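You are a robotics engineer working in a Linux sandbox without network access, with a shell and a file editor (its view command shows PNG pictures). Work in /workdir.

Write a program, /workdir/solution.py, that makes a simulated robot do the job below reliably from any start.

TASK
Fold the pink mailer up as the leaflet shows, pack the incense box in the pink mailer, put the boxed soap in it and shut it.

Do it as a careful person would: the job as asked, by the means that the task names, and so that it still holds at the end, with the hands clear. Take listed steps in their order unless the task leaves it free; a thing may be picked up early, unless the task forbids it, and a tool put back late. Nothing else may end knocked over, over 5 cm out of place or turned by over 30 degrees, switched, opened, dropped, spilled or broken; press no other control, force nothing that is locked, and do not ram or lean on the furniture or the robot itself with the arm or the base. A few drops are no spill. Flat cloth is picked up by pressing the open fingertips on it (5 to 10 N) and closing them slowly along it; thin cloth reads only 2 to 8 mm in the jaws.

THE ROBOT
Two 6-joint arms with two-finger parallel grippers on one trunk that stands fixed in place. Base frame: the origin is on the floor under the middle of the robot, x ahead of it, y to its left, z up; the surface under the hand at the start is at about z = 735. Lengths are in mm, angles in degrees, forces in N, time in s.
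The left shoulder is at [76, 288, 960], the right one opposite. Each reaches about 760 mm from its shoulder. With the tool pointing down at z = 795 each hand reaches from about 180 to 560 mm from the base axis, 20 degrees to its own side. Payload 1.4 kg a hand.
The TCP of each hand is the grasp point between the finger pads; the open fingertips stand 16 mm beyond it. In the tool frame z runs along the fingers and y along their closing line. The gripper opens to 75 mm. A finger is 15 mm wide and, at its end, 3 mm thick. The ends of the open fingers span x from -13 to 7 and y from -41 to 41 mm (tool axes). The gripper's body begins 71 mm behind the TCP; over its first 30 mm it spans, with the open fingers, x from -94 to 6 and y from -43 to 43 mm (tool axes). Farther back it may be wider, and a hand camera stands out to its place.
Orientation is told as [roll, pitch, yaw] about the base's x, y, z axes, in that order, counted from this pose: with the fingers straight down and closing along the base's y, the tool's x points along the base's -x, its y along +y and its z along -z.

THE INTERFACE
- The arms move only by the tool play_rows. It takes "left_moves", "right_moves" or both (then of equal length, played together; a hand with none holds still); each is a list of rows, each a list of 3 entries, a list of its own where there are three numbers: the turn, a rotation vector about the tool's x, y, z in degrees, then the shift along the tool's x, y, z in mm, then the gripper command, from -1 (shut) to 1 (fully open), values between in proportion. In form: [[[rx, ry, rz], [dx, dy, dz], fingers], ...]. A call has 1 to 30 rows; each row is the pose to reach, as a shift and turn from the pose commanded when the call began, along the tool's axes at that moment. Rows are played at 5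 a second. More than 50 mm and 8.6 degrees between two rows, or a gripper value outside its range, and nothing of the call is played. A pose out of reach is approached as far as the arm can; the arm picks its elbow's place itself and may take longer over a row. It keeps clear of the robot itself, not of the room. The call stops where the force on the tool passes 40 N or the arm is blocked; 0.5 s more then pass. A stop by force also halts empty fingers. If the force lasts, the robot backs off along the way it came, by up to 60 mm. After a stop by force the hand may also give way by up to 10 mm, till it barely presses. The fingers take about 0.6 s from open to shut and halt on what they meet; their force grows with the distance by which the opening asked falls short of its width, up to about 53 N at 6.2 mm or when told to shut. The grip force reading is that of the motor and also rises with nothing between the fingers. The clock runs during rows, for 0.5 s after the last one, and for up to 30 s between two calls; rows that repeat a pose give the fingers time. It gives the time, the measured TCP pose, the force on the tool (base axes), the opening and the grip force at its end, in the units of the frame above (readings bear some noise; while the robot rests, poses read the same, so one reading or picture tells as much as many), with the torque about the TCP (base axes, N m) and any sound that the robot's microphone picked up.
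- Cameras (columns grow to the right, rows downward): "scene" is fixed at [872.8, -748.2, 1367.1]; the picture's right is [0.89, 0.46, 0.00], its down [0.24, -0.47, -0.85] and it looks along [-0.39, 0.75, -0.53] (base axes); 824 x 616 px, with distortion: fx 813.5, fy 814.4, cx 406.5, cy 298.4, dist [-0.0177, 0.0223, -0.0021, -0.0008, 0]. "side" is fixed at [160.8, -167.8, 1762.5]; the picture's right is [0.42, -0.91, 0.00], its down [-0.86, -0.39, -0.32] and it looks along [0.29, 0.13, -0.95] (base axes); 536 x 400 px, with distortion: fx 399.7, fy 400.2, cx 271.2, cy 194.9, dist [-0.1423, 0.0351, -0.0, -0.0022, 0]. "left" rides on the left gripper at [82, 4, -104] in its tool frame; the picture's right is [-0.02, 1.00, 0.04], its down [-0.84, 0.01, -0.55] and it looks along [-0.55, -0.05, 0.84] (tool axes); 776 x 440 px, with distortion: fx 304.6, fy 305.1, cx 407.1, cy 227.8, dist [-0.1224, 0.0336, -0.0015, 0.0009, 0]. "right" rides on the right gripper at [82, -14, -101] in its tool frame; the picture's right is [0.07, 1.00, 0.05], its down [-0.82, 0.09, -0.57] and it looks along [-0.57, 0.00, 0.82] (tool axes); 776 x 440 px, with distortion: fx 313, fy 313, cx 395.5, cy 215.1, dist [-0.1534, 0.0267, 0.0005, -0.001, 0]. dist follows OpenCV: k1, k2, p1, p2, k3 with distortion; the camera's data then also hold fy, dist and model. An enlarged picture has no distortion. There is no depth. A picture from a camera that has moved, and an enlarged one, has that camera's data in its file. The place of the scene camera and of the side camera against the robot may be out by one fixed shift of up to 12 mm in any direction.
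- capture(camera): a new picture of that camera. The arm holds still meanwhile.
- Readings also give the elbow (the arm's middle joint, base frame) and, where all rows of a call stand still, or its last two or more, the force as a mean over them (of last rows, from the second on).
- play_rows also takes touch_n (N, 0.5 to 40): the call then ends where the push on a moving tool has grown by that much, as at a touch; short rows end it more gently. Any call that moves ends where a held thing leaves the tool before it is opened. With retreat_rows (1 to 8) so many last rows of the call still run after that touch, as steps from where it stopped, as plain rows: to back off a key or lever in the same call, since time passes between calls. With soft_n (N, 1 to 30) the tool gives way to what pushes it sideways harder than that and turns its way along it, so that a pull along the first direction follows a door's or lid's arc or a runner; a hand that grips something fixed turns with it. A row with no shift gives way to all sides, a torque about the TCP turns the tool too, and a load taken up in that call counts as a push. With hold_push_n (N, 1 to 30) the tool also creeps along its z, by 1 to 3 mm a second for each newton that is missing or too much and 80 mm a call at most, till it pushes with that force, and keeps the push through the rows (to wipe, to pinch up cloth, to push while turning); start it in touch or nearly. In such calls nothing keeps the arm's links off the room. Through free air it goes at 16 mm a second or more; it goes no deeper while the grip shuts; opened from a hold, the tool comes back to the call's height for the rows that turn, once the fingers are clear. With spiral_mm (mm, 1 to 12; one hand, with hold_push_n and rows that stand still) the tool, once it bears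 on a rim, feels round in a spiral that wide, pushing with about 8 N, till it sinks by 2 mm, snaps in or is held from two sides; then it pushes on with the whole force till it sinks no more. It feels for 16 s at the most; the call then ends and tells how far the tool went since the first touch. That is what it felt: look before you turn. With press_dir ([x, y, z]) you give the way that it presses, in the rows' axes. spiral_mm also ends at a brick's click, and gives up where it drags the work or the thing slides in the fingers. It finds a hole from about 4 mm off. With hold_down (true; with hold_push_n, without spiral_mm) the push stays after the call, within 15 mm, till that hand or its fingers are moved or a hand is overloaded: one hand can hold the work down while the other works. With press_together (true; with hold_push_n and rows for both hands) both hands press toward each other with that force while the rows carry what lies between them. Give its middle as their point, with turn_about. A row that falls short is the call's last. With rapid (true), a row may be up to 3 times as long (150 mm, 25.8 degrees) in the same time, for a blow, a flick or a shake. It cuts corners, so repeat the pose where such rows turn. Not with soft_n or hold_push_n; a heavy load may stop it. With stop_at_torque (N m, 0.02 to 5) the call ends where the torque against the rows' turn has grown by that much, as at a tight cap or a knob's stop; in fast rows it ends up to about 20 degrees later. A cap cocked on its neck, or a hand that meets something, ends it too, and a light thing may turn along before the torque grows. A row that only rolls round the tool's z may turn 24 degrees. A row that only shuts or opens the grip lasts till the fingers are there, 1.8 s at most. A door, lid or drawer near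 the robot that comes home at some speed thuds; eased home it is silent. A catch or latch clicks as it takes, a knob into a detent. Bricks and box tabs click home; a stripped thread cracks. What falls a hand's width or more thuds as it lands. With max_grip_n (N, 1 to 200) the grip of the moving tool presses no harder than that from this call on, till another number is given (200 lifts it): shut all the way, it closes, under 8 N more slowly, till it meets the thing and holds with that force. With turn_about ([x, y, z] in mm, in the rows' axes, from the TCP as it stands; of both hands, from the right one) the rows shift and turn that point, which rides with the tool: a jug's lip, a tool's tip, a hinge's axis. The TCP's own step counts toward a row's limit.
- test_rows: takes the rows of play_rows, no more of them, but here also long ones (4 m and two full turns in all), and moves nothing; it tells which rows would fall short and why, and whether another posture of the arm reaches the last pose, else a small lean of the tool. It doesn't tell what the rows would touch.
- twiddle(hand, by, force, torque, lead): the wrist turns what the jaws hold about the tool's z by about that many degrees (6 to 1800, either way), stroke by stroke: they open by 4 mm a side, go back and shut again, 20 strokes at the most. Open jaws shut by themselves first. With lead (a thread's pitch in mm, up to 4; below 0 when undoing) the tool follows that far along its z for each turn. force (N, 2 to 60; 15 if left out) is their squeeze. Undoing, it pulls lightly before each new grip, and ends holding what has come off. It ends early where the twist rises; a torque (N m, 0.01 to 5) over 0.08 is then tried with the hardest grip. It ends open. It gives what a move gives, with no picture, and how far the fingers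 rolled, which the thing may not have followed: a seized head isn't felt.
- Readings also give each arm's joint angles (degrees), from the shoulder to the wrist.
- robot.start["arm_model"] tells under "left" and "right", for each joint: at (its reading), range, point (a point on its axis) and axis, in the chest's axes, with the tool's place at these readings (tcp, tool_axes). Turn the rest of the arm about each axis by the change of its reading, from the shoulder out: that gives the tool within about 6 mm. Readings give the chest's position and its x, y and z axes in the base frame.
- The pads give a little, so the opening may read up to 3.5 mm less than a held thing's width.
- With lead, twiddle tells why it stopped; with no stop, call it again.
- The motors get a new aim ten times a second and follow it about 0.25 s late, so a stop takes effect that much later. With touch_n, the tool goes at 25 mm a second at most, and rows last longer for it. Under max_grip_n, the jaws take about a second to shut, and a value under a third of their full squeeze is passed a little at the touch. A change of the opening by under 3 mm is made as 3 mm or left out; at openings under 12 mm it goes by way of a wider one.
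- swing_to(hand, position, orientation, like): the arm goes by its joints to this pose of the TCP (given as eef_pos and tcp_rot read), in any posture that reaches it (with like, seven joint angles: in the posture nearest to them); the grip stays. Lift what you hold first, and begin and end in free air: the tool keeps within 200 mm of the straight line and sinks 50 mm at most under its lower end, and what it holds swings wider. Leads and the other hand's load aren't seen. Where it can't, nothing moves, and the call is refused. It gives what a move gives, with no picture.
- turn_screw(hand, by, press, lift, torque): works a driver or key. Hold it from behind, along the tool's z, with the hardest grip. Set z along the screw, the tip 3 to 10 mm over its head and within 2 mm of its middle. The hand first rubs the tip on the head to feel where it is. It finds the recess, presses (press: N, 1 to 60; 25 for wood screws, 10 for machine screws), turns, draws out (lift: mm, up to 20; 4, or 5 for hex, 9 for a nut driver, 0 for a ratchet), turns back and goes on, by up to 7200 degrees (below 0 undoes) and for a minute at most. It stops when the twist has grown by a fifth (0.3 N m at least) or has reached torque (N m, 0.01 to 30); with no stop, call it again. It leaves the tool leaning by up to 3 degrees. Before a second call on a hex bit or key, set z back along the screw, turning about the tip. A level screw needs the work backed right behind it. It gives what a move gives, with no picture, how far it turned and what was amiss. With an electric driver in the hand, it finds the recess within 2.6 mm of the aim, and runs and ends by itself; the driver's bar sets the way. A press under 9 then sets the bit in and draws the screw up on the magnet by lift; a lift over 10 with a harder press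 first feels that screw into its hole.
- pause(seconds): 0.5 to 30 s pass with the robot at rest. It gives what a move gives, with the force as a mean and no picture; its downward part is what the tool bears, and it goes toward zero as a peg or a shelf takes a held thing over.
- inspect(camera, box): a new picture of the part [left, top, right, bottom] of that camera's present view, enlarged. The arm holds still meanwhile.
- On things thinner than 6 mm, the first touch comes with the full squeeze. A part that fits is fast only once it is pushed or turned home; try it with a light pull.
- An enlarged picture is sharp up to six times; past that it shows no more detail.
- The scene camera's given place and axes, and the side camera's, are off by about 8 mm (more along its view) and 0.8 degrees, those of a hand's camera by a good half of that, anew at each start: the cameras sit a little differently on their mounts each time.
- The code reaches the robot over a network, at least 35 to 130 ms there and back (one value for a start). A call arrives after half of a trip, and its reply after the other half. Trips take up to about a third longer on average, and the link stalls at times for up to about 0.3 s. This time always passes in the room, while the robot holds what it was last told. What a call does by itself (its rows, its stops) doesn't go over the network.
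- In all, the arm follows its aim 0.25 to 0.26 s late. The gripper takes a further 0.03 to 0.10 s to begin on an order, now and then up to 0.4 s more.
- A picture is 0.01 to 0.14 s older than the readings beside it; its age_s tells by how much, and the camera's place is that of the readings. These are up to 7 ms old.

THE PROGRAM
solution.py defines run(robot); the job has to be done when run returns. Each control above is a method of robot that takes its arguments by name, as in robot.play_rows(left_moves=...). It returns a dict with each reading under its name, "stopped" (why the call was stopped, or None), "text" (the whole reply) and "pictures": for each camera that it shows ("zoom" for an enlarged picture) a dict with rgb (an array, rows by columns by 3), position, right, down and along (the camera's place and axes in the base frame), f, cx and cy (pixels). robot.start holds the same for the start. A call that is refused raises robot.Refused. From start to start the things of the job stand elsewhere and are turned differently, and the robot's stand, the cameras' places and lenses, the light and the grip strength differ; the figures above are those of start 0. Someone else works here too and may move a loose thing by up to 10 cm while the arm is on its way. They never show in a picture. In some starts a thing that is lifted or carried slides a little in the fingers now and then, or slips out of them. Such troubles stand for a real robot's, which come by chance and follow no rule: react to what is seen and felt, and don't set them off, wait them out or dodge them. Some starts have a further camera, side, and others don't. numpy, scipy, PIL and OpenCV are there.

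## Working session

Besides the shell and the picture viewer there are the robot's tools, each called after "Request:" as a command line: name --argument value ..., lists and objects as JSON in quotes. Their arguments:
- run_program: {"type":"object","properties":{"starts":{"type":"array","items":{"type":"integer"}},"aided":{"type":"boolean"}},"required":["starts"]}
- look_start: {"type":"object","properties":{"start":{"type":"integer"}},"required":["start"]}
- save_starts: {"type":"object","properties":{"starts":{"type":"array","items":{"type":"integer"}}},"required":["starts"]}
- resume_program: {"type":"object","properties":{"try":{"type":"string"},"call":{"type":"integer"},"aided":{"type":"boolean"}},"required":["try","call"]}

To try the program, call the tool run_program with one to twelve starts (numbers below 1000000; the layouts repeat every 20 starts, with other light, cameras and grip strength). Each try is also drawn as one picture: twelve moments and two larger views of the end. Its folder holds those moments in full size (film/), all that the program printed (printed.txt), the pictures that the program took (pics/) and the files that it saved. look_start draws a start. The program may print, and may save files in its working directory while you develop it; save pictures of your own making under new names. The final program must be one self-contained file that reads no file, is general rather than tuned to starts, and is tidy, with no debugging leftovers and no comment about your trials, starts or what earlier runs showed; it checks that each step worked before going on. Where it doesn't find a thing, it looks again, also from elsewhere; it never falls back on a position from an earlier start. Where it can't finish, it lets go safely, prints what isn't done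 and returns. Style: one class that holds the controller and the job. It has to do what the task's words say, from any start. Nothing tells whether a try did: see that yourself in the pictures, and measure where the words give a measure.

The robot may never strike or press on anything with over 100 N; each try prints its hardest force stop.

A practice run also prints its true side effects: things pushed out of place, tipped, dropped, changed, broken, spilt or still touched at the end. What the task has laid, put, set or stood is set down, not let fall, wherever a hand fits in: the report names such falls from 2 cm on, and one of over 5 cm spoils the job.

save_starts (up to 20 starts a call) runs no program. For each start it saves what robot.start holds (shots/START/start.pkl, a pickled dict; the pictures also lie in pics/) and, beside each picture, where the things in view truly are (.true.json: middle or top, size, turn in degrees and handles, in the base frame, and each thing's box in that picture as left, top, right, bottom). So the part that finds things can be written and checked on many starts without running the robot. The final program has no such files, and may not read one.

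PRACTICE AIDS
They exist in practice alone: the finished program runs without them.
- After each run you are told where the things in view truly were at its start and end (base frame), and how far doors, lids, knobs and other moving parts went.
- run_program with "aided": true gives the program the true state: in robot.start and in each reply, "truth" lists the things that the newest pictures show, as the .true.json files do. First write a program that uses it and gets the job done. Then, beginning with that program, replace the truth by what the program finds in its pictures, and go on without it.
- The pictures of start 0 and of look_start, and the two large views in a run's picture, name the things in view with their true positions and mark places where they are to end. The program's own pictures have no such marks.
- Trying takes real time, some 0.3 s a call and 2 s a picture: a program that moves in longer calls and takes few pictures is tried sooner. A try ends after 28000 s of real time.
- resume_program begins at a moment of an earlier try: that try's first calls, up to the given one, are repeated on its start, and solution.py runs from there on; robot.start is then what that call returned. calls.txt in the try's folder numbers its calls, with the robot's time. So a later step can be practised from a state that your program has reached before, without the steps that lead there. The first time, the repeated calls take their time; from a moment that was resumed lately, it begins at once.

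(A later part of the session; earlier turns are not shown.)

```bash
cd /workdir; cat dev/p1_geom.py dev/p2_vision.py
```

```text
"""Folds the pink mailer, packs the incense box and the soap, and shuts the lid.

Lengths are in mm, angles in degrees. The table frame is the base frame, levelled, with z = 0
on the table top. The mailer's frame has its origin under the middle of its floor, u to its
right and v towards the lid. A hand's pose is a 4 x 4 matrix at the ends of its fingers.
"""
import re
from contextlib import suppress
from functools import partial
from itertools import cycle
from types import SimpleNamespace

import cv2
import numpy as np
from scipy.ndimage import gaussian_filter1d
from scipy.spatial.transform import Rotation

HANDS = ("left", "right")
SIDE = {"left": -1, "right": 1}
OTHER = {"left": "right", "right": "left"}


# ---------------------------------------------------------------- rigid motions

def turn(vector):
    """The rotation matrix of a rotation vector."""
    return cv2.Rodrigues(np.radians(np.asarray(vector, float)))[0]


def turn_vector(matrix):
    return Rotation.from_matrix(matrix[:3, :3]).as_rotvec(degrees=True)


def frame(position=(0, 0, 0), axes=np.eye(3)):
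    pose = np.eye(4)
    pose[:3, :3], pose[:3, 3] = axes, position
    return pose


def about(point, vector):
    """The motion that turns by a rotation vector about a point."""
    axes = turn(vector)
    return frame(point - axes @ point, axes)


def on_table(x, y, yaw):
    return frame((x, y, 0), turn((0, 0, yaw)))


def heading(pose):
    return np.degrees(np.arctan2(pose[1, 0], pose[0, 0]))


def inverse(pose):
    return frame(-pose[:3, 3] @ pose[:3, :3], pose[:3, :3].T)


def carry(pose, points):
    return np.asarray(points, float) @ pose[:3, :3].T + pose[:3, 3]


def difference(goal, pose):
    """The shift and the turn that lead from pose to goal."""
    return np.r_[goal[:3, 3] - pose[:3, 3], turn_vector(goal[:3, :3] @ pose[:3, :3].T)]


def nudged(pose, step):
    return frame(pose[:3, 3] + step[:3], turn(step[3:]) @ pose[:3, :3])


def sin(angle):
    return np.sin(np.radians(angle))


def cos(angle):
    return np.cos(np.radians(angle))


def wrapped(angle, period=360):
    return (angle + period / 2) % period - period / 2


def solve(residuals, start, spread, scale, rounds=3, centre=None):
    """Robust Gauss-Newton fit, with a prior of the given spread round centre."""
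    x = np.array(start, float)
    centre = x.copy() if centre is None else centre
    prior = np.asarray(spread, float) ** -2.0
    for _ in range(rounds):
        r = residuals(x)
        slope = np.array([(residuals(x + 0.01 * e) - r) / 0.01 for e in np.eye(len(x))]).T
        step = np.zeros(len(x))
        for width in (4, 2, 1, 1):
            weighted = slope.T / (1 + ((r + slope @ step) / (scale * width)) ** 2)
            step = -np.linalg.solve(weighted @ slope + np.diag(prior),
                                    weighted @ r + prior * (x - centre))
        x += step
    return x


# ---------------------------------------------------------------- the arms

JOINTS = [0, 1, 3, 4, 5, 6]
DOWN = np.diag([-1.0, 1.0, -1.0])
FINGER_END = frame((0, 0, 14.5))
OPENING = 75.0
FRICTION_LAG = np.array([0.19, 0.35, 0.25, 0.25, 0.25, 0.23])
STIFFNESS = np.radians([80.0, 80.0, 80.0, 10.0, 10.0, 10.0])
MOST_TRIM = np.array([0.5, 0.7, 0.8, 1.2, 1.0, 0.8])
MOST_EFFORT = np.array([1.5, 2.0, 2.0, 5.0, 5.0, 2.0])
LEVELLING = np.array([0.0, -0.75, 0.0])
GIVE = np.array([0.1, 0.08, 0.05, 0.3, 0.3, 0.3])


def chain(model, angles):
    """The TCP's pose in the chest's frame, with each joint's axis and a point on it."""
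    axes, shift = np.eye(3), np.zeros(3)
    directions, points = np.empty((6, 3)), np.empty((6, 3))
    for j in range(6):
        directions[j], points[j] = axes @ model.axis[j], axes @ model.point[j] + shift
        axes = axes @ turn(model.axis[j] * (angles[j] - model.at[j]))
        shift = points[j] - axes @ model.point[j]
    return frame(shift, axes) @ model.tool, directions, points


def jacobian(point, directions, points):
    """Shift of a point and turn of the tool for each degree of each joint."""
    return np.r_[np.radians(np.cross(directions, point - points)).T, directions.T]


def weight_torques(tool, directions, points):
    """A rough figure of the torque (N m) that the arm's own weight puts on each joint."""
    centres = np.array([points[0], (points[1] + points[2]) / 2, (points[2] + points[3]) / 2,
                        points[4], points[5], carry(tool, (-44, 0, -90))])
    weights = 9.81e-3 * np.array([0, 1.3, 1.0, 0.45, 0.35, 0.7])[:, None]
    moment = (np.cumsum((weights * centres)[::-1], 0) - np.cumsum(weights[::-1], 0) * points[::-1])[::-1]
    return directions[:, 1] * moment[:, 0] - directions[:, 0] * moment[:, 1]


def off_the_trunk(tool):
    """The TCP's pose, moved ahead where the hand's camera would come too near the trunk's shelf."""
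    x, _, z = carry(tool, (88, 0, -120))
    over = np.clip(abs(z + 95) - 30, 0, 68)
    return frame((max(0, 150 + np.sqrt(68 ** 2 - over ** 2) - x), 0, 0)) @ tool


# ---------------------------------------------------------------- the mailer

CARD = 3.0
SET = 0.56
BLANK_EDGES = [
    [(12, -121.7), (90, -121.7)],
    [(92, -120), (120, -118), (145.3, -104.3), (145.3, -66)],
    [(147, -60.7), (156, -60.7)],
    [(158, -56.8), (224.5, -53.5), (224.5, -43)],
    [(224.5, -19), (224.5, 19)],
    [(224.5, 43), (224.5, 53.5), (158, 56.8)],
    [(156, 60.7), (147, 60.7)],
    [(145.3, 66), (145.3, 104.3), (120, 118), (92, 120)],
    [(90, 125.6), (100, 130), (113, 140.7), (126, 156), (136.1, 173), (136.1, 211), (83, 229.8)],
    [(77.6, 238), (77.6, 271), (75, 281), (67, 290), (56, 292.7), (0, 292.7)],
]
SLOT_EDGES = [[(84.9, v), (84.9, v + 24.5), (89.3, v + 24.5), (89.3, v), (84.9, v)] for v in (-43.5, 19)]


def along(lines, gap):
    """Points along lines that run anticlockwise round the card, with outward normals."""
    points, normals = [], []
    for line in lines:
        for a, b in zip(np.array(line[:-1], float), np.array(line[1:], float)):
            length = np.linalg.norm(b - a)
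            count = max(1, int(length / gap))
            for t in (np.arange(count) + 0.5) / count:
                points.append([*(a + t * (b - a)), CARD])
                normals.append([(b[1] - a[1]) / length, (a[0] - b[0]) / length, 0])
    return np.array(points), np.array(normals)


def edge_points(lines, gap=3.0):
    """Like along(), for the right half's edges and their mirror images."""
    return [np.r_[half, half * (-1, 1, 1)] for half in along(lines, gap)]


def panel_table():
    """For each panel: its parent, a point and the axis of its crease, and its outline when flat."""
    def both(half):
        return half + [(-u, v) for u, v in half[::-1]]

    panels = {"floor": (None, (0, 59), (-1, 0), both([(93.3, -59), (93.3, 59)])),
              "front": ("floor", (0, -59), (-1, 0), both([(90, -121.7), (90, -59)])),
              "back": ("floor", (0, 59), (1, 0), both([(90, 59), (90, 122)])),
              "lid": ("back", (0, 122), (1, 0), both([(82.3, 122), (82.3, 236.8)])),
              "tuck": ("lid", (0, 236.8), (1, 0), both([(77.6, 236.8), (77.6, 271), (75, 281), (67, 290), (56, 292.7)]))}
    ear = [(90, 61.5), (145.3, 61.5), (145.3, 104.3), (120, 118), (90, 120)]
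    wing = [(82.3, 124), (90, 125.6), (100, 130), (113, 140.7), (126, 156), (136.1, 173), (136.1, 211), (82.3, 230)]
    for hand, s in SIDE.items():
        for name, parent, outline in [
                ("front ear", "front", [(u, -v) for u, v in ear[::-1]]), ("back ear", "back", ear), ("wing", "lid", wing),
                ("outer", "floor", [(93.3, -60.7), (156.2, -60.7), (156.2, 60.7), (93.3, 60.7)]),
                ("top", hand + " outer", [(156.2, -57), (163, -57), (163, 57), (156.2, 57)]),
                ("inner", hand + " top", [(163, -56.6), (224.5, -53.5), (224.5, 53.5), (163, 56.6)])]:
            panels[f"{hand} {name}"] = (parent, (s * outline[0][0], 0), (0, -s), [(s * u, v) for u, v in outline[::s]])
    return {name: SimpleNamespace(parent=parent, point=np.array([*point, CARD / 2]), axis=np.array([*axis, 0.0]),
                                  outline=np.c_[outline, np.full(len(outline), CARD / 2)],
                                  rim=along([outline + outline[:1]], 5.0), sides=along([outline + outline[:1]], np.inf))
            for name, (parent, point, axis, outline) in panels.items()}


PANELS = panel_table()


def sided(hand, name):
    return name if name in PANELS else f"{hand} {name}"


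def panel_pose(name, folds):
    """The motion that takes a panel from the flat blank to its place at these fold angles."""
    panel = PANELS[name]
    own = about(panel.point, panel.axis * folds.get(name, 0))
    return own if panel.parent is None else panel_pose(panel.parent, folds) @ own


# ---------------------------------------------------------------- pictures

def told_pose(picture):
    """The camera's pose in the base frame, as the picture tells it."""
    u, _, v = np.linalg.svd(np.array([picture["right"], picture["down"], picture["along"]]).T)
    return frame(picture["position"], u @ v)


def project(picture, camera, points):
    """Pixels of points; what is behind or far beside the camera lands outside the picture."""
    local = (np.asarray(points, float) - camera[:3, 3]) @ camera[:3, :3]
    depth = np.maximum(local[..., 2], 1e-3)
    x, y = local[..., 0] / depth, local[..., 1] / depth
    k1, k2, p1, p2, k3 = picture.get("dist", np.zeros(5))
    r = np.minimum(x * x + y * y, 4.0)
    x, y = np.clip(x, -9, 9), np.clip(y, -9, 9)
    x, y = x * k + 2 * p1 * x * y + p2 * (r + 2 * x * x), y * k + p1 * (r + 2 * y * y) + 2 * p2 * x * y
    return np.stack([picture["f"] * x + picture["cx"], picture.get("fy", picture["f"]) * y + picture["cy"]], -1)


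def in_view(picture, pixels, margin=3):
    height, width = picture["rgb"].shape[:2]
    return np.all((pixels > margin) & (pixels < [width - 1 - margin, height - 1 - margin]), -1)


def sample(image, pixels):
    """Image values on a two-dimensional array of pixels."""
    return cv2.remap(image, pixels.astype(np.float32), None, cv2.INTER_LINEAR, borderMode=cv2.BORDER_REPLICATE)


def smoothed(picture, blur=0.6):
    return cv2.GaussianBlur(picture["rgb"].astype(np.float32), (0, 0), blur)


PINK = np.array([0.35, -1.0, 0.65], np.float32)


def plan_view(picture, camera, height, cell):
    """The picture laid on a level plane: its colours, where it is seen, and the plane's points."""
    x, y = np.meshgrid(np.arange(80, 860, cell), np.arange(-620, 620, cell), indexing="ij")
    points = np.stack([x, y, np.full(x.shape, height)], -1)
    pixels = project(picture, camera, points)
    return sample(smoothed(picture, 0.8), pixels), in_view(picture, pixels), points


def search_blank(picture, camera, cell=4.0):
    """The best place of the flat blank's outline in a picture: a score and a pose."""
    colours, seen, points = plan_view(picture, camera, CARD, cell)
    pink = cv2.GaussianBlur(np.log(colours + 12) @ PINK, (0, 0), 1.0)
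    slope = np.stack(np.gradient(pink), -1)
    slope *= seen[..., None] / (np.linalg.norm(slope, axis=-1, keepdims=True) + 0.012)
    spectrum = np.fft.rfft2(cv2.GaussianBlur(slope, (0, 0), 1.0), axes=(0, 1))
    outline, normals = edge_points(BLANK_EDGES)
    best = (-1.0, None)
    for yaw in range(-180, 180, 3):
        axes = turn((0, 0, yaw))
        cells = np.round(outline @ axes.T / cell).astype(int)
        stencil = np.zeros_like(slope)
        np.add.at(stencil, (cells[:, 0], cells[:, 1]), -(normals @ axes.T)[:, :2] / len(outline))
        match = np.fft.irfft2((spectrum * np.fft.rfft2(stencil, axes=(0, 1)).conj()).sum(-1), pink.shape)
        if match.max() > best[0]:
            x, y, _ = points.reshape(-1, 3)[match.argmax()]
            best = (match.max(), on_table(x, y, yaw))
    return best


def across_edges(picture, camera, points, normals, tangents):
    """Pixels of edge points and the outward direction across each edge in the picture."""
    pixels = project(picture, camera, points)
    across = (project(picture, camera, points + tangents) - pixels)[:, ::-1] * [1, -1]
    across /= np.linalg.norm(across, axis=1, keepdims=True) + 1e-9
    outward = np.sum(across * (project(picture, camera, points + normals) - pixels), 1)
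    return pixels, across * np.sign(outward)[:, None]


def peaks(strength, steps):
    """For each row, the place and height of its highest inner peak (height 0 if it has none)."""
    k = np.argmax(strength[:, 4:-4], 1) + 4
    before, top, after = (strength[np.arange(len(k)), k + d] for d in (-1, 0, 1))
    place = steps[k] + 0.5 * np.clip(0.5 * (before - after) / (before - 2 * top + after - 1e-9), -1, 1)
    return place, top * ((top >= before) & (top >= after))


def fit_flat_blank(picture, camera, reaches=(40, 40, 25, 15, 8, 5, 3, 3)):
    """Refines a camera's pose in the flat blank's frame; also counts the edge points that agree."""
    colours = smoothed(picture)
    pink, light = colours @ PINK, colours.sum(2)
    for reach in reaches:
        points, normals = edge_points(BLANK_EDGES + (SLOT_EDGES if reach < 5 else []))
        pixels, across = across_edges(picture, camera, points, normals, np.cross((0, 0, 1), normals))
        steps = np.arange(-reach - 2, reach + 2.1, 0.5)
        profile = sample(pink, pixels[:, None] + across[:, None] * steps[:, None])
        place, height = peaks(-2 * gaussian_filter1d(profile, 1.5, axis=1, order=1), steps)
        found = pixels + across * place[:, None]
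        inside, outside = sample(light, np.array([found - 2 * across, found + 6 * across]))
        good = in_view(picture, pixels) & (height > 0.007 * inside) & (outside > 0.65 * inside)
        if good.sum() < 40:
            return camera, 0

        def misses(step):
            return np.sum((project(picture, nudged(camera, step), points[good]) - found[good]) * across[good], 1)

        step = solve(misses, np.zeros(6), [20, 20, 20, 5, 5, 5], reach / 6, rounds=2)
        agreeing = int(np.sum(np.abs(misses(step)) < 0.7))
        camera = nudged(camera, step)
    return camera, agreeing


def panel_poses(state):
    """Every panel's pose in the table frame; the state holds x, y, yaw and the folds."""
    poses = {None: on_table(state["x"], state["y"], state["yaw"])}
    for name, panel in PANELS.items():
        poses[name] = poses[panel.parent] @ about(panel.point, panel.axis * state.get(name, 0))
    return poses


def new_view(picture, camera):
    """A picture with the slopes of its brightness and pinkness, and with its edges' doubled directions."""
    logs = np.log(smoothed(picture, 1.0) + 30)
    down, right = np.gradient(np.dstack([logs.mean(2), 2 * logs @ PINK]), axis=(0, 1))
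    tensor = np.dstack([(right ** 2 - down ** 2).sum(2), 2 * (right * down).sum(2), (right ** 2 + down ** 2).sum(2)])
    tensor = cv2.GaussianBlur(tensor, (0, 0), 0.7)
    edges = tensor[..., :2] / (cv2.dilate(tensor[..., 2], np.ones((3, 3))) + 0.015 ** 2)[..., None]
    return SimpleNamespace(picture=picture, camera=camera, slopes=np.dstack([right, down]),
                           edges=cv2.GaussianBlur(edges, (0, 0), 1.5))


def visible_edges(view, poses):
    """The panels' rim points that no other panel hides, and the rims' directions there."""
    eye, points, tangents = view.camera[:3, 3], [], []
    for name, panel in PANELS.items():
        rim, normals = panel.rim
        points.append(carry(poses[name], rim * (1, 1, carry(inverse(poses[name]), eye)[2] > 0)))
        tangents.append(np.cross((0, 0, 1), normals) @ poses[name][:3, :3].T)
    points, tangents = np.concatenate(points), np.concatenate(tangents)
    seen = np.ones(len(points), bool)
    for name, panel in PANELS.items():
        local, source = (carry(inverse(poses[name]), p) - (0, 0, CARD / 2) for p in (points, eye))
        beyond = np.flatnonzero(seen & (local[:, 2] * np.sign(source[2]) < -1))
        local = local[beyond]
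        hits = local + (source - local) * (local[:, 2] / (local[:, 2] - source[2]))[:, None]
        places, normals = panel.sides
        seen[beyond] = np.any(hits @ normals.T > np.sum(places * normals, 1), 1)
    return points[seen], tangents[seen]


def rough_scores(view, points, tangents):
    """For each row of points, how well the picture's edges follow their tangents."""
    pixels = project(view.picture, view.camera, points)
    x, y = np.moveaxis(project(view.picture, view.camera, points + tangents) - pixels, -1, 0)
    found = sample(view.edges, pixels)
    scores = ((y * y - x * x) * found[..., 0] - 2 * x * y * found[..., 1]) / (x * x + y * y + 0.05)
    return np.sum(scores * in_view(view.picture, pixels), 1)


def best_place(views, state, reach, step):
    """The state at the best of a grid of places within reach of its own."""
    offsets = np.arange(-reach, reach + step / 2, step)
    shifts = np.array([(x, y, 0) for x in offsets for y in offsets])
    seen = [[part[::1 + int(reach / 25)] for part in visible_edges(view, panel_poses(state))] for view in views]
    best = (-np.inf, state)
    for yaw in offsets[np.abs(offsets) <= 60] / 2:
        motion = about(np.array([state["x"], state["y"], 0]), (0, 0, yaw))
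        scores = sum(rough_scores(view, carry(motion, points) + shifts[:, None], tangents @ motion[:3, :3].T)
                     for view, (points, tangents) in zip(views, seen))
        if scores.max() > best[0]:
            x, y, _ = shifts[scores.argmax()]
            best = (scores.max(), dict(state, x=state["x"] + x, y=state["y"] + y, yaw=state["yaw"] + yaw))
    return best[1]


def edge_evidence(view, points, tangents):
    """How clearly the picture shows an edge at each point (0 to 1), and the length in pixels that the point stands for.

    Points that fall on the same line in the picture share its length.
    """
    pixels = project(view.picture, view.camera, points)
    run = project(view.picture, view.camera, points + 5 * tangents) - pixels
    length = np.linalg.norm(run, axis=1) + 1e-3
    ahead = run / length[:, None]
    across = ahead[:, ::-1] * (1, -1)
    length *= in_view(view.picture, pixels, 7)
    stroke = pixels + np.arange(-6, 7, 2)[:, None, None] * ahead
    clarity = 0
    for offset in (-1.5, 0, 1.5):
        slope = sample(view.slopes, stroke + offset * across).mean(0).reshape(-1, 2, 2)
        sheer, slanting = (np.sum(np.sum(slope * way[..., None], 1) ** 2, 1) for way in (across, ahead))
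        clarity = clarity + sheer / (sheer + 25 * slanting + 0.01 ** 2) / 3
    ink = np.zeros(np.array(view.slopes.shape[:2]) // 3 + 2, np.float32)
    columns, rows = np.clip(np.round(stroke / 3), 0, np.array(ink.shape[::-1]) - 1).astype(int).T
    np.add.at(ink, (rows, columns), np.float32(length[:, None] / 7))
    crowding = sample(cv2.GaussianBlur(ink, (3, 3), 0), stroke / 3).mean(0) / 1.2
    return clarity, np.minimum(length, 7) / np.maximum(1, crowding)


def agreement(views, state):
    """The length in pixels of the mailer's edges that the views confirm, and of all that they should show."""
    poses = panel_poses(state)
    clarity, length = np.concatenate([edge_evidence(view, *visible_edges(view, poses)) for view in views], 1)
    return clarity @ length, length.sum()


def merit(views, state):
    confirmed, expected = agreement(views, state)
    return confirmed - 0.27 * expected


def fits(views, state):
    confirmed, expected = agreement(views, state)
    return confirmed > 0.27 * expected


def fit_mailer(views, guess, spans, reach):
    """The state that agrees best with the views: its place within reach, each named fold within its span."""
    def best(name, values):
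        return max(({**state, name: value} for value in values),
                   key=lambda trial: merit(views, trial) - min(25, abs(trial[name] - guess[name])))

    place = {key: guess[key] for key in ("x", "y", "yaw")}
    state = guess
    for _ in range(3):
        before = state = best_place(views, {**state, **place}, reach, 3 if reach < 50 else 5)
        for name, (low, high) in spans.items():
            state = best(name, np.arange(low, high + 1, 2.0))
        if all(abs(state[name] - before[name]) < 15 for name in spans):
            break
    for step in (1.0, 0.4):
        state = best_place(views, state, 3 * step, step)
        for name in spans:
            state = best(name, state[name] + step * np.arange(-3, 4))
    return state


ITEM_GRIP = 10.0
PACKED_PINCH = 24.0
ITEMS = {"incense box": SimpleNamespace(size=np.array([120.0, 36, 18]), tint=np.array([0.3, 0.4, -0.7], np.float32)),
         "boxed soap": SimpleNamespace(size=np.array([72.0, 46, 20]), tint=np.array([-0.8, 1, -0.2], np.float32))}


def find_item(picture, camera, item, cell=2.0):
    """An item's pose on the table, from the most tinted patch that has its size; None if there is none."""
    def filtered(image, operation, width):
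        return cv2.morphologyEx(image, operation, cv2.getStructuringElement(cv2.MORPH_ELLIPSE, (int(width / cell) | 1,) * 2))

    colours, seen, points = plan_view(picture, camera, item.size[2] / 2, cell)
    tint = np.log(colours + 10) @ item.tint
    tint = filtered(np.where(seen, tint, tint.min()), cv2.MORPH_CLOSE, 8)
    ground = filtered(tint, cv2.MORPH_OPEN, 90)
    contrast = filtered(tint, cv2.MORPH_OPEN, 22) - ground
    for _ in range(12):
        peak = np.unravel_index(cv2.GaussianBlur(contrast, (0, 0), 2).argmax(), contrast.shape)
        if contrast[peak] < 0.08:
            break
        labels = cv2.connectedComponents(filtered(np.uint8(tint > ground[peak] + contrast[peak] / 2), cv2.MORPH_OPEN, 10))[1]
        patch = labels == labels[peak]
        (x, y), sides, yaw = cv2.minAreaRect(points[patch][:, :2].astype(np.float32))
        excess = np.sort(sides)[::-1] - item.size[:2]
        if np.all((excess > -9) & (excess < 20)) and seen[cv2.dilate(np.uint8(patch), np.ones((5, 5))) > 0].all():
            return on_table(x, y, yaw + 90 * (sides[1] > sides[0]))
        contrast[np.linalg.norm(points - points[peak], axis=-1) < np.where(patch, 60, 10)] = 0
    return None


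def share_inside(picture, camera, mailer, name):
    """The share of an item's top that shows over the mailer's floor."""
    floor = np.stack(np.meshgrid(np.arange(-80, 81), np.arange(-54, 55), 20), -1)[:, :, 0]
    logs = np.log(sample(smoothed(picture), project(picture, camera, carry(mailer, floor))) + 10).reshape(-1, 3)
    tints = {key: logs @ item.tint - np.percentile(logs @ item.tint, 30) for key, item in ITEMS.items()}
    return np.sum(tints[name] >= np.maximum(0.35, np.maximum(*tints.values()))) / ITEMS[name].size[:2].prod()


APEXES = np.array([[6.2, -38.8, 13.9], [6.2, 38.8, 13.9]])


def find_apex(light, guess):
    """The pixel of a dark fingertip's end near a guess, or None."""
    zoom, half = 4, 32
    patch = cv2.resize(cv2.getRectSubPix(light, (2 * half, 2 * half), tuple(map(float, guess))),
                       None, fx=zoom, fy=zoom, interpolation=cv2.INTER_CUBIC)
    dark, level = np.percentile(patch[-8 * zoom:], 6), np.percentile(patch, 60)
    for _ in range(2):
        _, labels = cv2.connectedComponents((patch < (dark + level) / 2).astype(np.uint8))
        foot = labels[-1][labels[-1] > 0]
        if not len(foot):
            return None
        rows, columns = np.nonzero(labels == np.bincount(foot).argmax())
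        top, middle = rows.min(), columns[rows < rows.min() + 3 * zoom].mean()
        if top < 4 * zoom:
            return None
        level = patch[top - 3 * zoom, int(middle)]
    return guess + np.array([middle + 0.5, top]) / zoom - half
```

```bash
cd /workdir; cat dev/p3_ctrl.py
```

```text
# ---------------------------------------------------------------- the job

def hand_pose(position, yaw=0.0, lean=(0.0, 0.0)):
    """Fingers down at a position, the gripper's nose towards yaw, its body leaning by (x, y)."""
    forward, aside, _ = np.array([*lean, 0]) @ turn((0, 0, yaw))
    return frame(position, turn((0, 0, yaw)) @ turn((-aside, 0, 0)) @ turn((0, forward, 0)) @ DOWN)


def stop(pose, opening=None, push=(0, 0, 0), offset=0.0):
    """A point of a hand's way: pose, opening, and the force to press with, offset along the jaws."""
    return SimpleNamespace(pose=pose, opening=opening, push=np.array(push, float), offset=offset)


def require(condition, trouble):
    if not condition:
        raise RuntimeError(trouble)


class Packer:
    """Controls the two arms and does the job."""

    def __init__(self, robot):
        self.robot = robot
        self.reading = robot.start
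        self.chest = frame(robot.start["chest position"])
        self.levelling = LEVELLING
        self.arms = {hand: self.new_arm(hand) for hand in HANDS}
        self.fixed = {name: frame((0, 0, -735)) @ told_pose(picture)
                      for name, picture in robot.start["pictures"].items() if name not in HANDS}
        self.lenses = dict(robot.start["pictures"])
        self.mailer, self.folds, self.clicks = on_table(400, 0, -90), dict.fromkeys(PANELS, 0.0), 0
        self.places, self.carriers = {}, {}
        self.pinch_lean, self.pinch_height = (0, 0), 9
        for hand in HANDS:
            self.adopt_reading(hand)

    # ------------------------------------------------------------ where the arms are

    def new_arm(self, hand):
        told = self.reading["arm_model"][hand]
        model = SimpleNamespace(tool=frame(told["tcp"], Rotation.from_matrix(np.transpose(told["tool_axes"])).as_matrix()),
                                **{key: np.array(told[key], float)[JOINTS] for key in ("at", "range", "point", "axis")})
        camera = inverse(self.read_tcp(hand) @ FINGER_END) @ told_pose(self.reading["pictures"][hand])
        return SimpleNamespace(model=model, bracket=camera, camera=camera, offsets=np.zeros(6), give=GIVE, mount=np.zeros(3),
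                               trim=np.zeros(6), effort=np.zeros(6), way=np.zeros(6), opening=OPENING, asked=OPENING)

    def read_tcp(self, hand):
        axes = Rotation.from_euler("xyz", self.reading[hand + "_tcp_rot"], degrees=True).as_matrix()
        return frame(self.reading[hand + "_eef_pos"], axes @ DOWN)

    def read_angles(self, hand):
        """The joints' angles, sharpened by the finer position reading, less the first joint's play."""
        arm = self.arms[hand]
        angles = np.array(self.reading[hand + "_joint angles"])[JOINTS]
        tool, directions, points = chain(arm.model, angles)
        miss = difference(inverse(self.chest) @ self.read_tcp(hand), tool)[:3]
        angles += np.linalg.lstsq(jacobian(tool[:3, 3], directions, points)[:3], miss, rcond=None)[0]
        angles[0] -= 0.13 * arm.way[0]
        return angles

    def true_chain(self, hand, angles):
        """The hand's true pose in the table frame at these angles, and its Jacobian."""
        arm = self.arms[hand]
        sag = arm.give * weight_torques(*chain(arm.model, angles))
        tool, directions, points = chain(arm.model, angles + arm.offsets + sag)
        level = (frame(arm.mount + (0, 0, self.levelling[2] - 735)) @ about(np.array([400, 0, 735]), [*self.levelling[:2], 0])
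                 @ self.chest)
        pose = level @ tool @ FINGER_END
        return pose, jacobian(pose[:3, 3], directions @ level[:3, :3].T, carry(level, points))

    def where(self, hand):
        return self.true_chain(hand, self.read_angles(hand))[0]

    def angles_for(self, hand, pose, angles):
        """Joint angles, Jacobian and miss for a pose; at a joint's end the hand's turn gives way before its place."""
        low, high = self.arms[hand].model.range.T + [[2, 2, 16, 3, 3, 2], [-2, -2, -2, -3, -3, -2]]
        weights = np.array([1, 1, 1, 0.4, 0.4, 0.4])
        angles = np.clip(angles, low, high)
        for _ in range(25):
            reached, slope = self.true_chain(hand, angles)
            miss, free = difference(pose, reached) * weights, np.ones(6)
            for _ in range(3):
                usable = slope * weights[:, None] * free
                step = np.linalg.solve(usable.T @ usable + 1e-3 * np.eye(6), usable.T @ miss)
                free[((angles <= low) & (step < 0)) | ((angles >= high) & (step > 0))] = 0
            angles = np.clip(angles + step / max(1, np.abs(step).max() / 10), low, high)
            if np.abs(step).max() < 0.05:
                break
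        return angles, slope, np.linalg.norm(miss)

    def adopt_reading(self, hand):
        """Takes the hand's present pose for its goal."""
        arm = self.arms[hand]
        arm.angles = self.read_angles(hand)
        arm.command = self.command_for(hand, stop(self.where(hand), arm.opening))

    # ------------------------------------------------------------ moving

    def command_for(self, hand, point):
        """The TCP command that brings the soft, sticky arm to a point of its way."""
        arm = self.arms[hand]
        angles, slope, arm.miss = self.angles_for(hand, point.pose, arm.angles)
        arm.way = np.clip(arm.way + (angles - arm.angles) / 0.1, -1, 1)
        arm.angles, arm.goal, arm.opening, arm.push, arm.offset = angles, point.pose, point.opening, point.push, point.offset
        arm.effort = arm.effort * point.push.any()
        torque = np.cross(point.offset * point.pose[:3, 1], point.push)
        strain = (np.degrees(point.push @ slope[:3]) + torque @ slope[3:]) / 1000 / STIFFNESS
        lag = FRICTION_LAG + [0.13, 0, 0, 0, 0, 0]
        arm.aim = np.clip(angles + arm.trim + arm.effort + lag * arm.way + strain, *(arm.model.range.T + [[0.5], [-0.5]]))
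        return self.chest @ off_the_trunk(chain(arm.model, arm.aim)[0])

    def move(self, speed=30.0, grip=None, **ways):
        """Takes the hands through their stops together, at most speed mm a row; grip limits the squeeze."""
        ways = {hand: way if isinstance(way, list) else [way] for hand, way in ways.items()}
        commands = {hand: [] for hand in ways}
        for k in range(max(map(len, ways.values()))):
            legs = {}
            for hand, way in ways.items():
                arm, end = self.arms[hand], way[min(k, len(way) - 1)]
                legs[hand] = (stop(arm.goal, arm.opening, arm.push), end, difference(end.pose, arm.goal))
            count = 1 + int(max(max(np.linalg.norm(step[:3]) / speed, np.linalg.norm(step[3:]) / min(7, speed),
                                    (np.linalg.norm(end.push) - np.linalg.norm(begin.push)) / 3)
                                for begin, end, step in legs.values()))
            for hand, (begin, end, step) in legs.items():
                opening = begin.opening if end.opening is None else end.opening
                for t in np.arange(1, count + 1) / count:
                    point = stop(nudged(begin.pose, t * step), begin.opening + t * (opening - begin.opening),
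                                 begin.push + t * (end.push - begin.push), end.offset)
                    commands[hand].append((self.command_for(hand, point), point.opening))
                    if self.arms[hand].miss > 14:
                        self.break_off(f"the {hand} arm can't follow its way")
        self.play(commands, {"max_grip_n": grip} if grip else {})

    def play(self, commands, options):
        """Plays TCP commands as rows."""
        queue, last = [], {hand: self.arms[hand].command for hand in commands}
        for entries in zip(*commands.values()):
            steps = {hand: difference(pose, last[hand]) for hand, (pose, _) in zip(commands, entries)}
            count = 1 + int(max(max(np.linalg.norm(s[:3]) / 48, np.linalg.norm(s[3:]) / 8) for s in steps.values()))
            for t in np.arange(1, count + 1) / count:
                queue.append({hand: (nudged(last[hand], t * steps[hand]), opening)
                              for hand, (_, opening) in zip(commands, entries)})
            last = {hand: pose for hand, (pose, _) in queue[-1].items()}
        while queue:
            rows = {hand + "_moves": [] for hand in commands}
            for hand in commands:
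                arm = self.arms[hand]
                back = inverse(arm.command)
                for entry in queue[:20]:
                    arm.command, arm.asked = entry[hand]
                    step = back @ arm.command
                    rows[hand + "_moves"].append([turn_vector(step).tolist(), step[:3, 3].tolist(),
                                                  float(np.clip(2 * arm.asked / OPENING - 1, -1, 1))])
            self.reading = self.robot.play_rows(**rows, **options)
            self.clicks += (self.reading.get("heard") or "").count("click")
            why = self.reading["stopped"] or ""
            if "left the tool" in why:
                done = int(re.search(r"row (\d+)", why)[1])
                self.resume(queue[done - 1])
                del queue[:done]
            elif why or any("out of reach" in key for key in self.reading):
                self.break_off(why or "a pose is out of reach")
            else:
                del queue[:20]

    def break_off(self, trouble):
        """Leaves both hands where they are and gives the present step up."""
        for hand in HANDS:
            self.arms[hand].opening = self.arms[hand].asked
            self.adopt_reading(hand)
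        self.anchor()
        raise RuntimeError(trouble)

    def go(self, hand, way, speed=30.0, grip=None):
        self.move(speed, grip, **{hand: way})

    def width(self, hand):
        return self.reading[hand + "_grip_width"]

    def jaws(self, hand, opening, grip=200):
        """Works the jaws where the hand stands, and waits till they have stopped."""
        arm, before = self.arms[hand], np.inf
        for _ in range(12):
            self.go(hand, [stop(arm.goal, opening, arm.push, arm.offset)] * 2, grip=grip)
            if min(abs(self.width(hand) - before), abs(self.width(hand) - opening)) < 0.4:
                break
            before = self.width(hand)

    def settle(self, *hands, within=0.6, rounds=4):
        """Trims the commands till the hands stand at their goals; a pushing hand's trim lasts as long as its push."""
        for _ in range(rounds):
            ways = {}
            for hand in hands:
                arm = self.arms[hand]
                if np.linalg.norm(difference(arm.goal, self.where(hand))[:3]) > within:
                    short = np.clip(arm.angles - self.read_angles(hand), -2.5, 2.5)
                    short[np.abs(short) < 0.04] = 0
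                    if arm.push.any():
                        arm.effort = np.clip(arm.effort + 0.9 * short, -MOST_EFFORT, MOST_EFFORT)
                    else:
                        arm.trim = np.clip(arm.trim + 0.9 * short, -MOST_TRIM, MOST_TRIM)
                    arm.way = np.where(short, np.sign(short), arm.way)
                    ways[hand] = [stop(arm.goal, None, arm.push, arm.offset)] * 2
            if not ways:
                break
            self.move(**ways)

    def parking(self, hand):
        return hand_pose((300, -SIDE[hand] * 330, 200))

    def anchor(self):
        """Gives the measured poses as absolute commands, since a stop replaces the commands by unknown ones."""
        for _ in range(4):
            stopped = False
            for hand, arm in self.arms.items():
                arm.command = self.chest @ chain(arm.model, self.read_angles(hand) + arm.trim)[0]
                angles = Rotation.from_matrix(arm.command[:3, :3] @ DOWN).as_euler("xyz", degrees=True)
                with suppress(self.robot.Refused):
                    self.reading = self.robot.swing_to(hand=hand, position=arm.command[:3, 3].tolist(),
                                                       orientation=angles.tolist())
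                    stopped = stopped or self.reading["stopped"]
            if not stopped:
                break

    def resume(self, row):
        """After a stop in this row, brings both hands' commands back to where they were."""
        wanted = {**{hand: (arm.command, arm.opening) for hand, arm in self.arms.items()}, **row}
        self.anchor()
        steps = {hand: difference(self.arms[hand].command, pose) for hand, (pose, _) in wanted.items()}
        self.play({hand: [(nudged(pose, t * steps[hand]), opening) for t in (0.8, 0.6, 0.4, 0.2, 0)]
                   for hand, (pose, opening) in wanted.items()}, {})

    def park(self, *hands):
        self.move(45, **{hand: stop(self.parking(hand)) for hand in hands})

    # ------------------------------------------------------------ calibration on the flat blank

    def capture(self, camera):
        return self.robot.capture(camera=camera)["pictures"][camera]

    def camera_pose(self, camera):
        return self.where(camera) @ self.arms[camera].camera if camera in HANDS else self.fixed[camera]

    def zoom(self, camera, points):
        """An enlarged picture of some points from a fixed camera, and the turn of its view."""
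        lens = self.lenses[camera]
        size = np.array(lens["rgb"].shape[1::-1])
        pixels = project(lens, self.fixed[camera], points)
        half = size * np.clip(np.max(np.ptp(pixels, axis=0) / size), 0.17, 0.98) / 2
        middle = np.clip((pixels.min(0) + pixels.max(0)) / 2, half, size - half)
        box = [int(v) for v in np.r_[middle - half, middle + half]]
        picture = self.robot.inspect(camera=camera, box=box)["pictures"]["zoom"]
        return picture, self.fixed[camera] @ inverse(told_pose(lens)) @ told_pose(picture)

    def find_blank(self):
        """The flat blank's rough place, from the camera that shows it best."""
        self.move(45, 200, **{hand: stop(hand_pose((330, -s * 170, 200), s * 20, (0, -s * 20)), OPENING) for hand, s in SIDE.items()})
        self.anchor()
        found = [search_blank(self.capture(camera), self.camera_pose(camera)) for camera in (*HANDS, *self.fixed)]
        self.note("blank", [(round(float(a), 2), np.r_[b[:2, 3], heading(b)]) for a, b in found])
        self.mailer = max(found, key=lambda result: result[0])[1]
        self.park(*HANDS)

    def blank_view(self, hand):
        """The hand camera's pose in the blank's frame, with the joint angles and the picture."""
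        picture, camera = self.capture(hand), self.camera_pose(hand)
        seen, agreeing = fit_flat_blank(picture, inverse(self.mailer) @ camera)
        if agreeing < 200:
            seen, agreeing = max((seen, agreeing), fit_flat_blank(picture, inverse(search_blank(picture, camera)[1]) @ camera),
                                 key=lambda fit: fit[1])
        return SimpleNamespace(hand=hand, angles=self.read_angles(hand), camera=seen, picture=picture, agreeing=agreeing)

    def calibrate(self):
        """Finds the joints' errors, the cameras' places and the table from views of the flat blank."""
        self.find_blank()
        views, apexes = [], {}
        x, y = np.clip(self.mailer[:2, 3], (330, -50), (370, 50))
        for hand in HANDS:
            s = SIDE[hand]
            for dx, out, z, yaw, lean in [(-20, 70, 150, 0, (0, 0)), (20, 120, 70, -40, (-15, 0)),
                                          (-70, 20, 60, -10, (0, 30)), (40, -20, 70, 30, (-25, 20)),
                                          (0, 60, 60, 60, (5, 0)), (30, 150, 80, 100, (0, 25)),
                                          (-60, 90, 60, 50, (-25, 0))]:
                self.go(hand, stop(hand_pose((x + dx, y - s * out, z), s * yaw, (lean[0], -s * lean[1]))), 45)
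                self.settle(hand, within=0, rounds=1)
                views.append(self.blank_view(hand))
            self.go(hand, [stop(frame((0, 0, 80)) @ self.arms[hand].goal), stop(self.parking(hand))], 45)
            light = np.mean([view.picture["rgb"].sum(2) for view in views if view.hand == hand], 0).astype(np.float32)
            guesses = project(self.lenses[hand], FINGER_END @ self.arms[hand].camera, APEXES)
            apexes[hand] = [find_apex(light, guess) for guess in guesses]
        self.note("views", [view.agreeing for view in views], apexes)
        self.fit_arms([view for view in views if view.agreeing > 130], apexes)
        for camera in list(self.fixed):
            self.fit_camera(camera)

    def fit_camera(self, camera):
        """Corrects a fixed camera's pose; one that doesn't show the blank is not used any more."""
        picture, view = self.zoom(camera, carry(self.mailer, edge_points(BLANK_EDGES, 20)[0] * 1.2))
        seen, agreeing = fit_flat_blank(picture, inverse(search_blank(picture, view)[1]) @ view, (15, 8, 5, 3, 3))
        shift, twist = np.linalg.norm(difference(self.mailer @ seen, view).reshape(2, 3), axis=1)
        self.note(camera, agreeing, shift, twist)
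        self.fixed[camera] = self.mailer @ seen @ inverse(view) @ self.fixed[camera]
        if agreeing < 100 or shift > 50 or twist > 4:
            del self.fixed[camera]

    def fit_arms(self, views, apexes):
        """Sets the arms' errors and the blank's place to what explains the views and the fingertips' pixels best."""
        def misses(x):
            self.levelling, self.mailer = x[:3], on_table(*x[3:6])
            result = []
            for hand, part in zip(HANDS, x[6:].reshape(2, 21)):
                arm = self.arms[hand]
                arm.offsets, arm.give, arm.camera = part[:6], part[6:12], nudged(arm.bracket, part[12:18])
                arm.mount = part[18:] + (4.1 * arm.offsets[3], 0, 0)
                pixels = project(self.lenses[hand], FINGER_END @ arm.camera, APEXES)
                result += [(pixel - apex) / 0.4 for pixel, apex in zip(pixels, apexes[hand]) if apex is not None]
            for view in views:
                seen = self.mailer @ view.camera @ inverse(self.arms[view.hand].camera)
                result.append(difference(seen, self.true_chain(view.hand, view.angles)[0]) / np.repeat([0.45, 0.12], 3))
            return np.concatenate(result)

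        start = np.r_[LEVELLING, self.mailer[:2, 3], heading(self.mailer), np.tile(np.r_[[0] * 6, GIVE, [0] * 9], 2)]
        spread = np.r_[0.3, 0.5, 10, 50, 50, 10,
                       np.tile(np.repeat([0.5, 2.5, 0.06, 0.25, 4.5, 0.5, 3.0], 3), 2)]
        while all(sum(view.hand == hand for view in views) >= 4 for hand in HANDS):
            best = solve(misses, solve(misses, start, spread, 30.0, rounds=2), spread, 2.5, rounds=2, centre=start)
            errors = np.mean(misses(best)[-6 * len(views):].reshape(-1, 6) ** 2, 1)
            self.note("calibration", errors, best.round(2).tolist())
            if errors.max() < 5 and np.all(np.abs(best - start) < 4.5 * spread):
                return
            del views[errors.argmax()]
        misses(start)
        raise RuntimeError("the flat mailer is not seen well")
```

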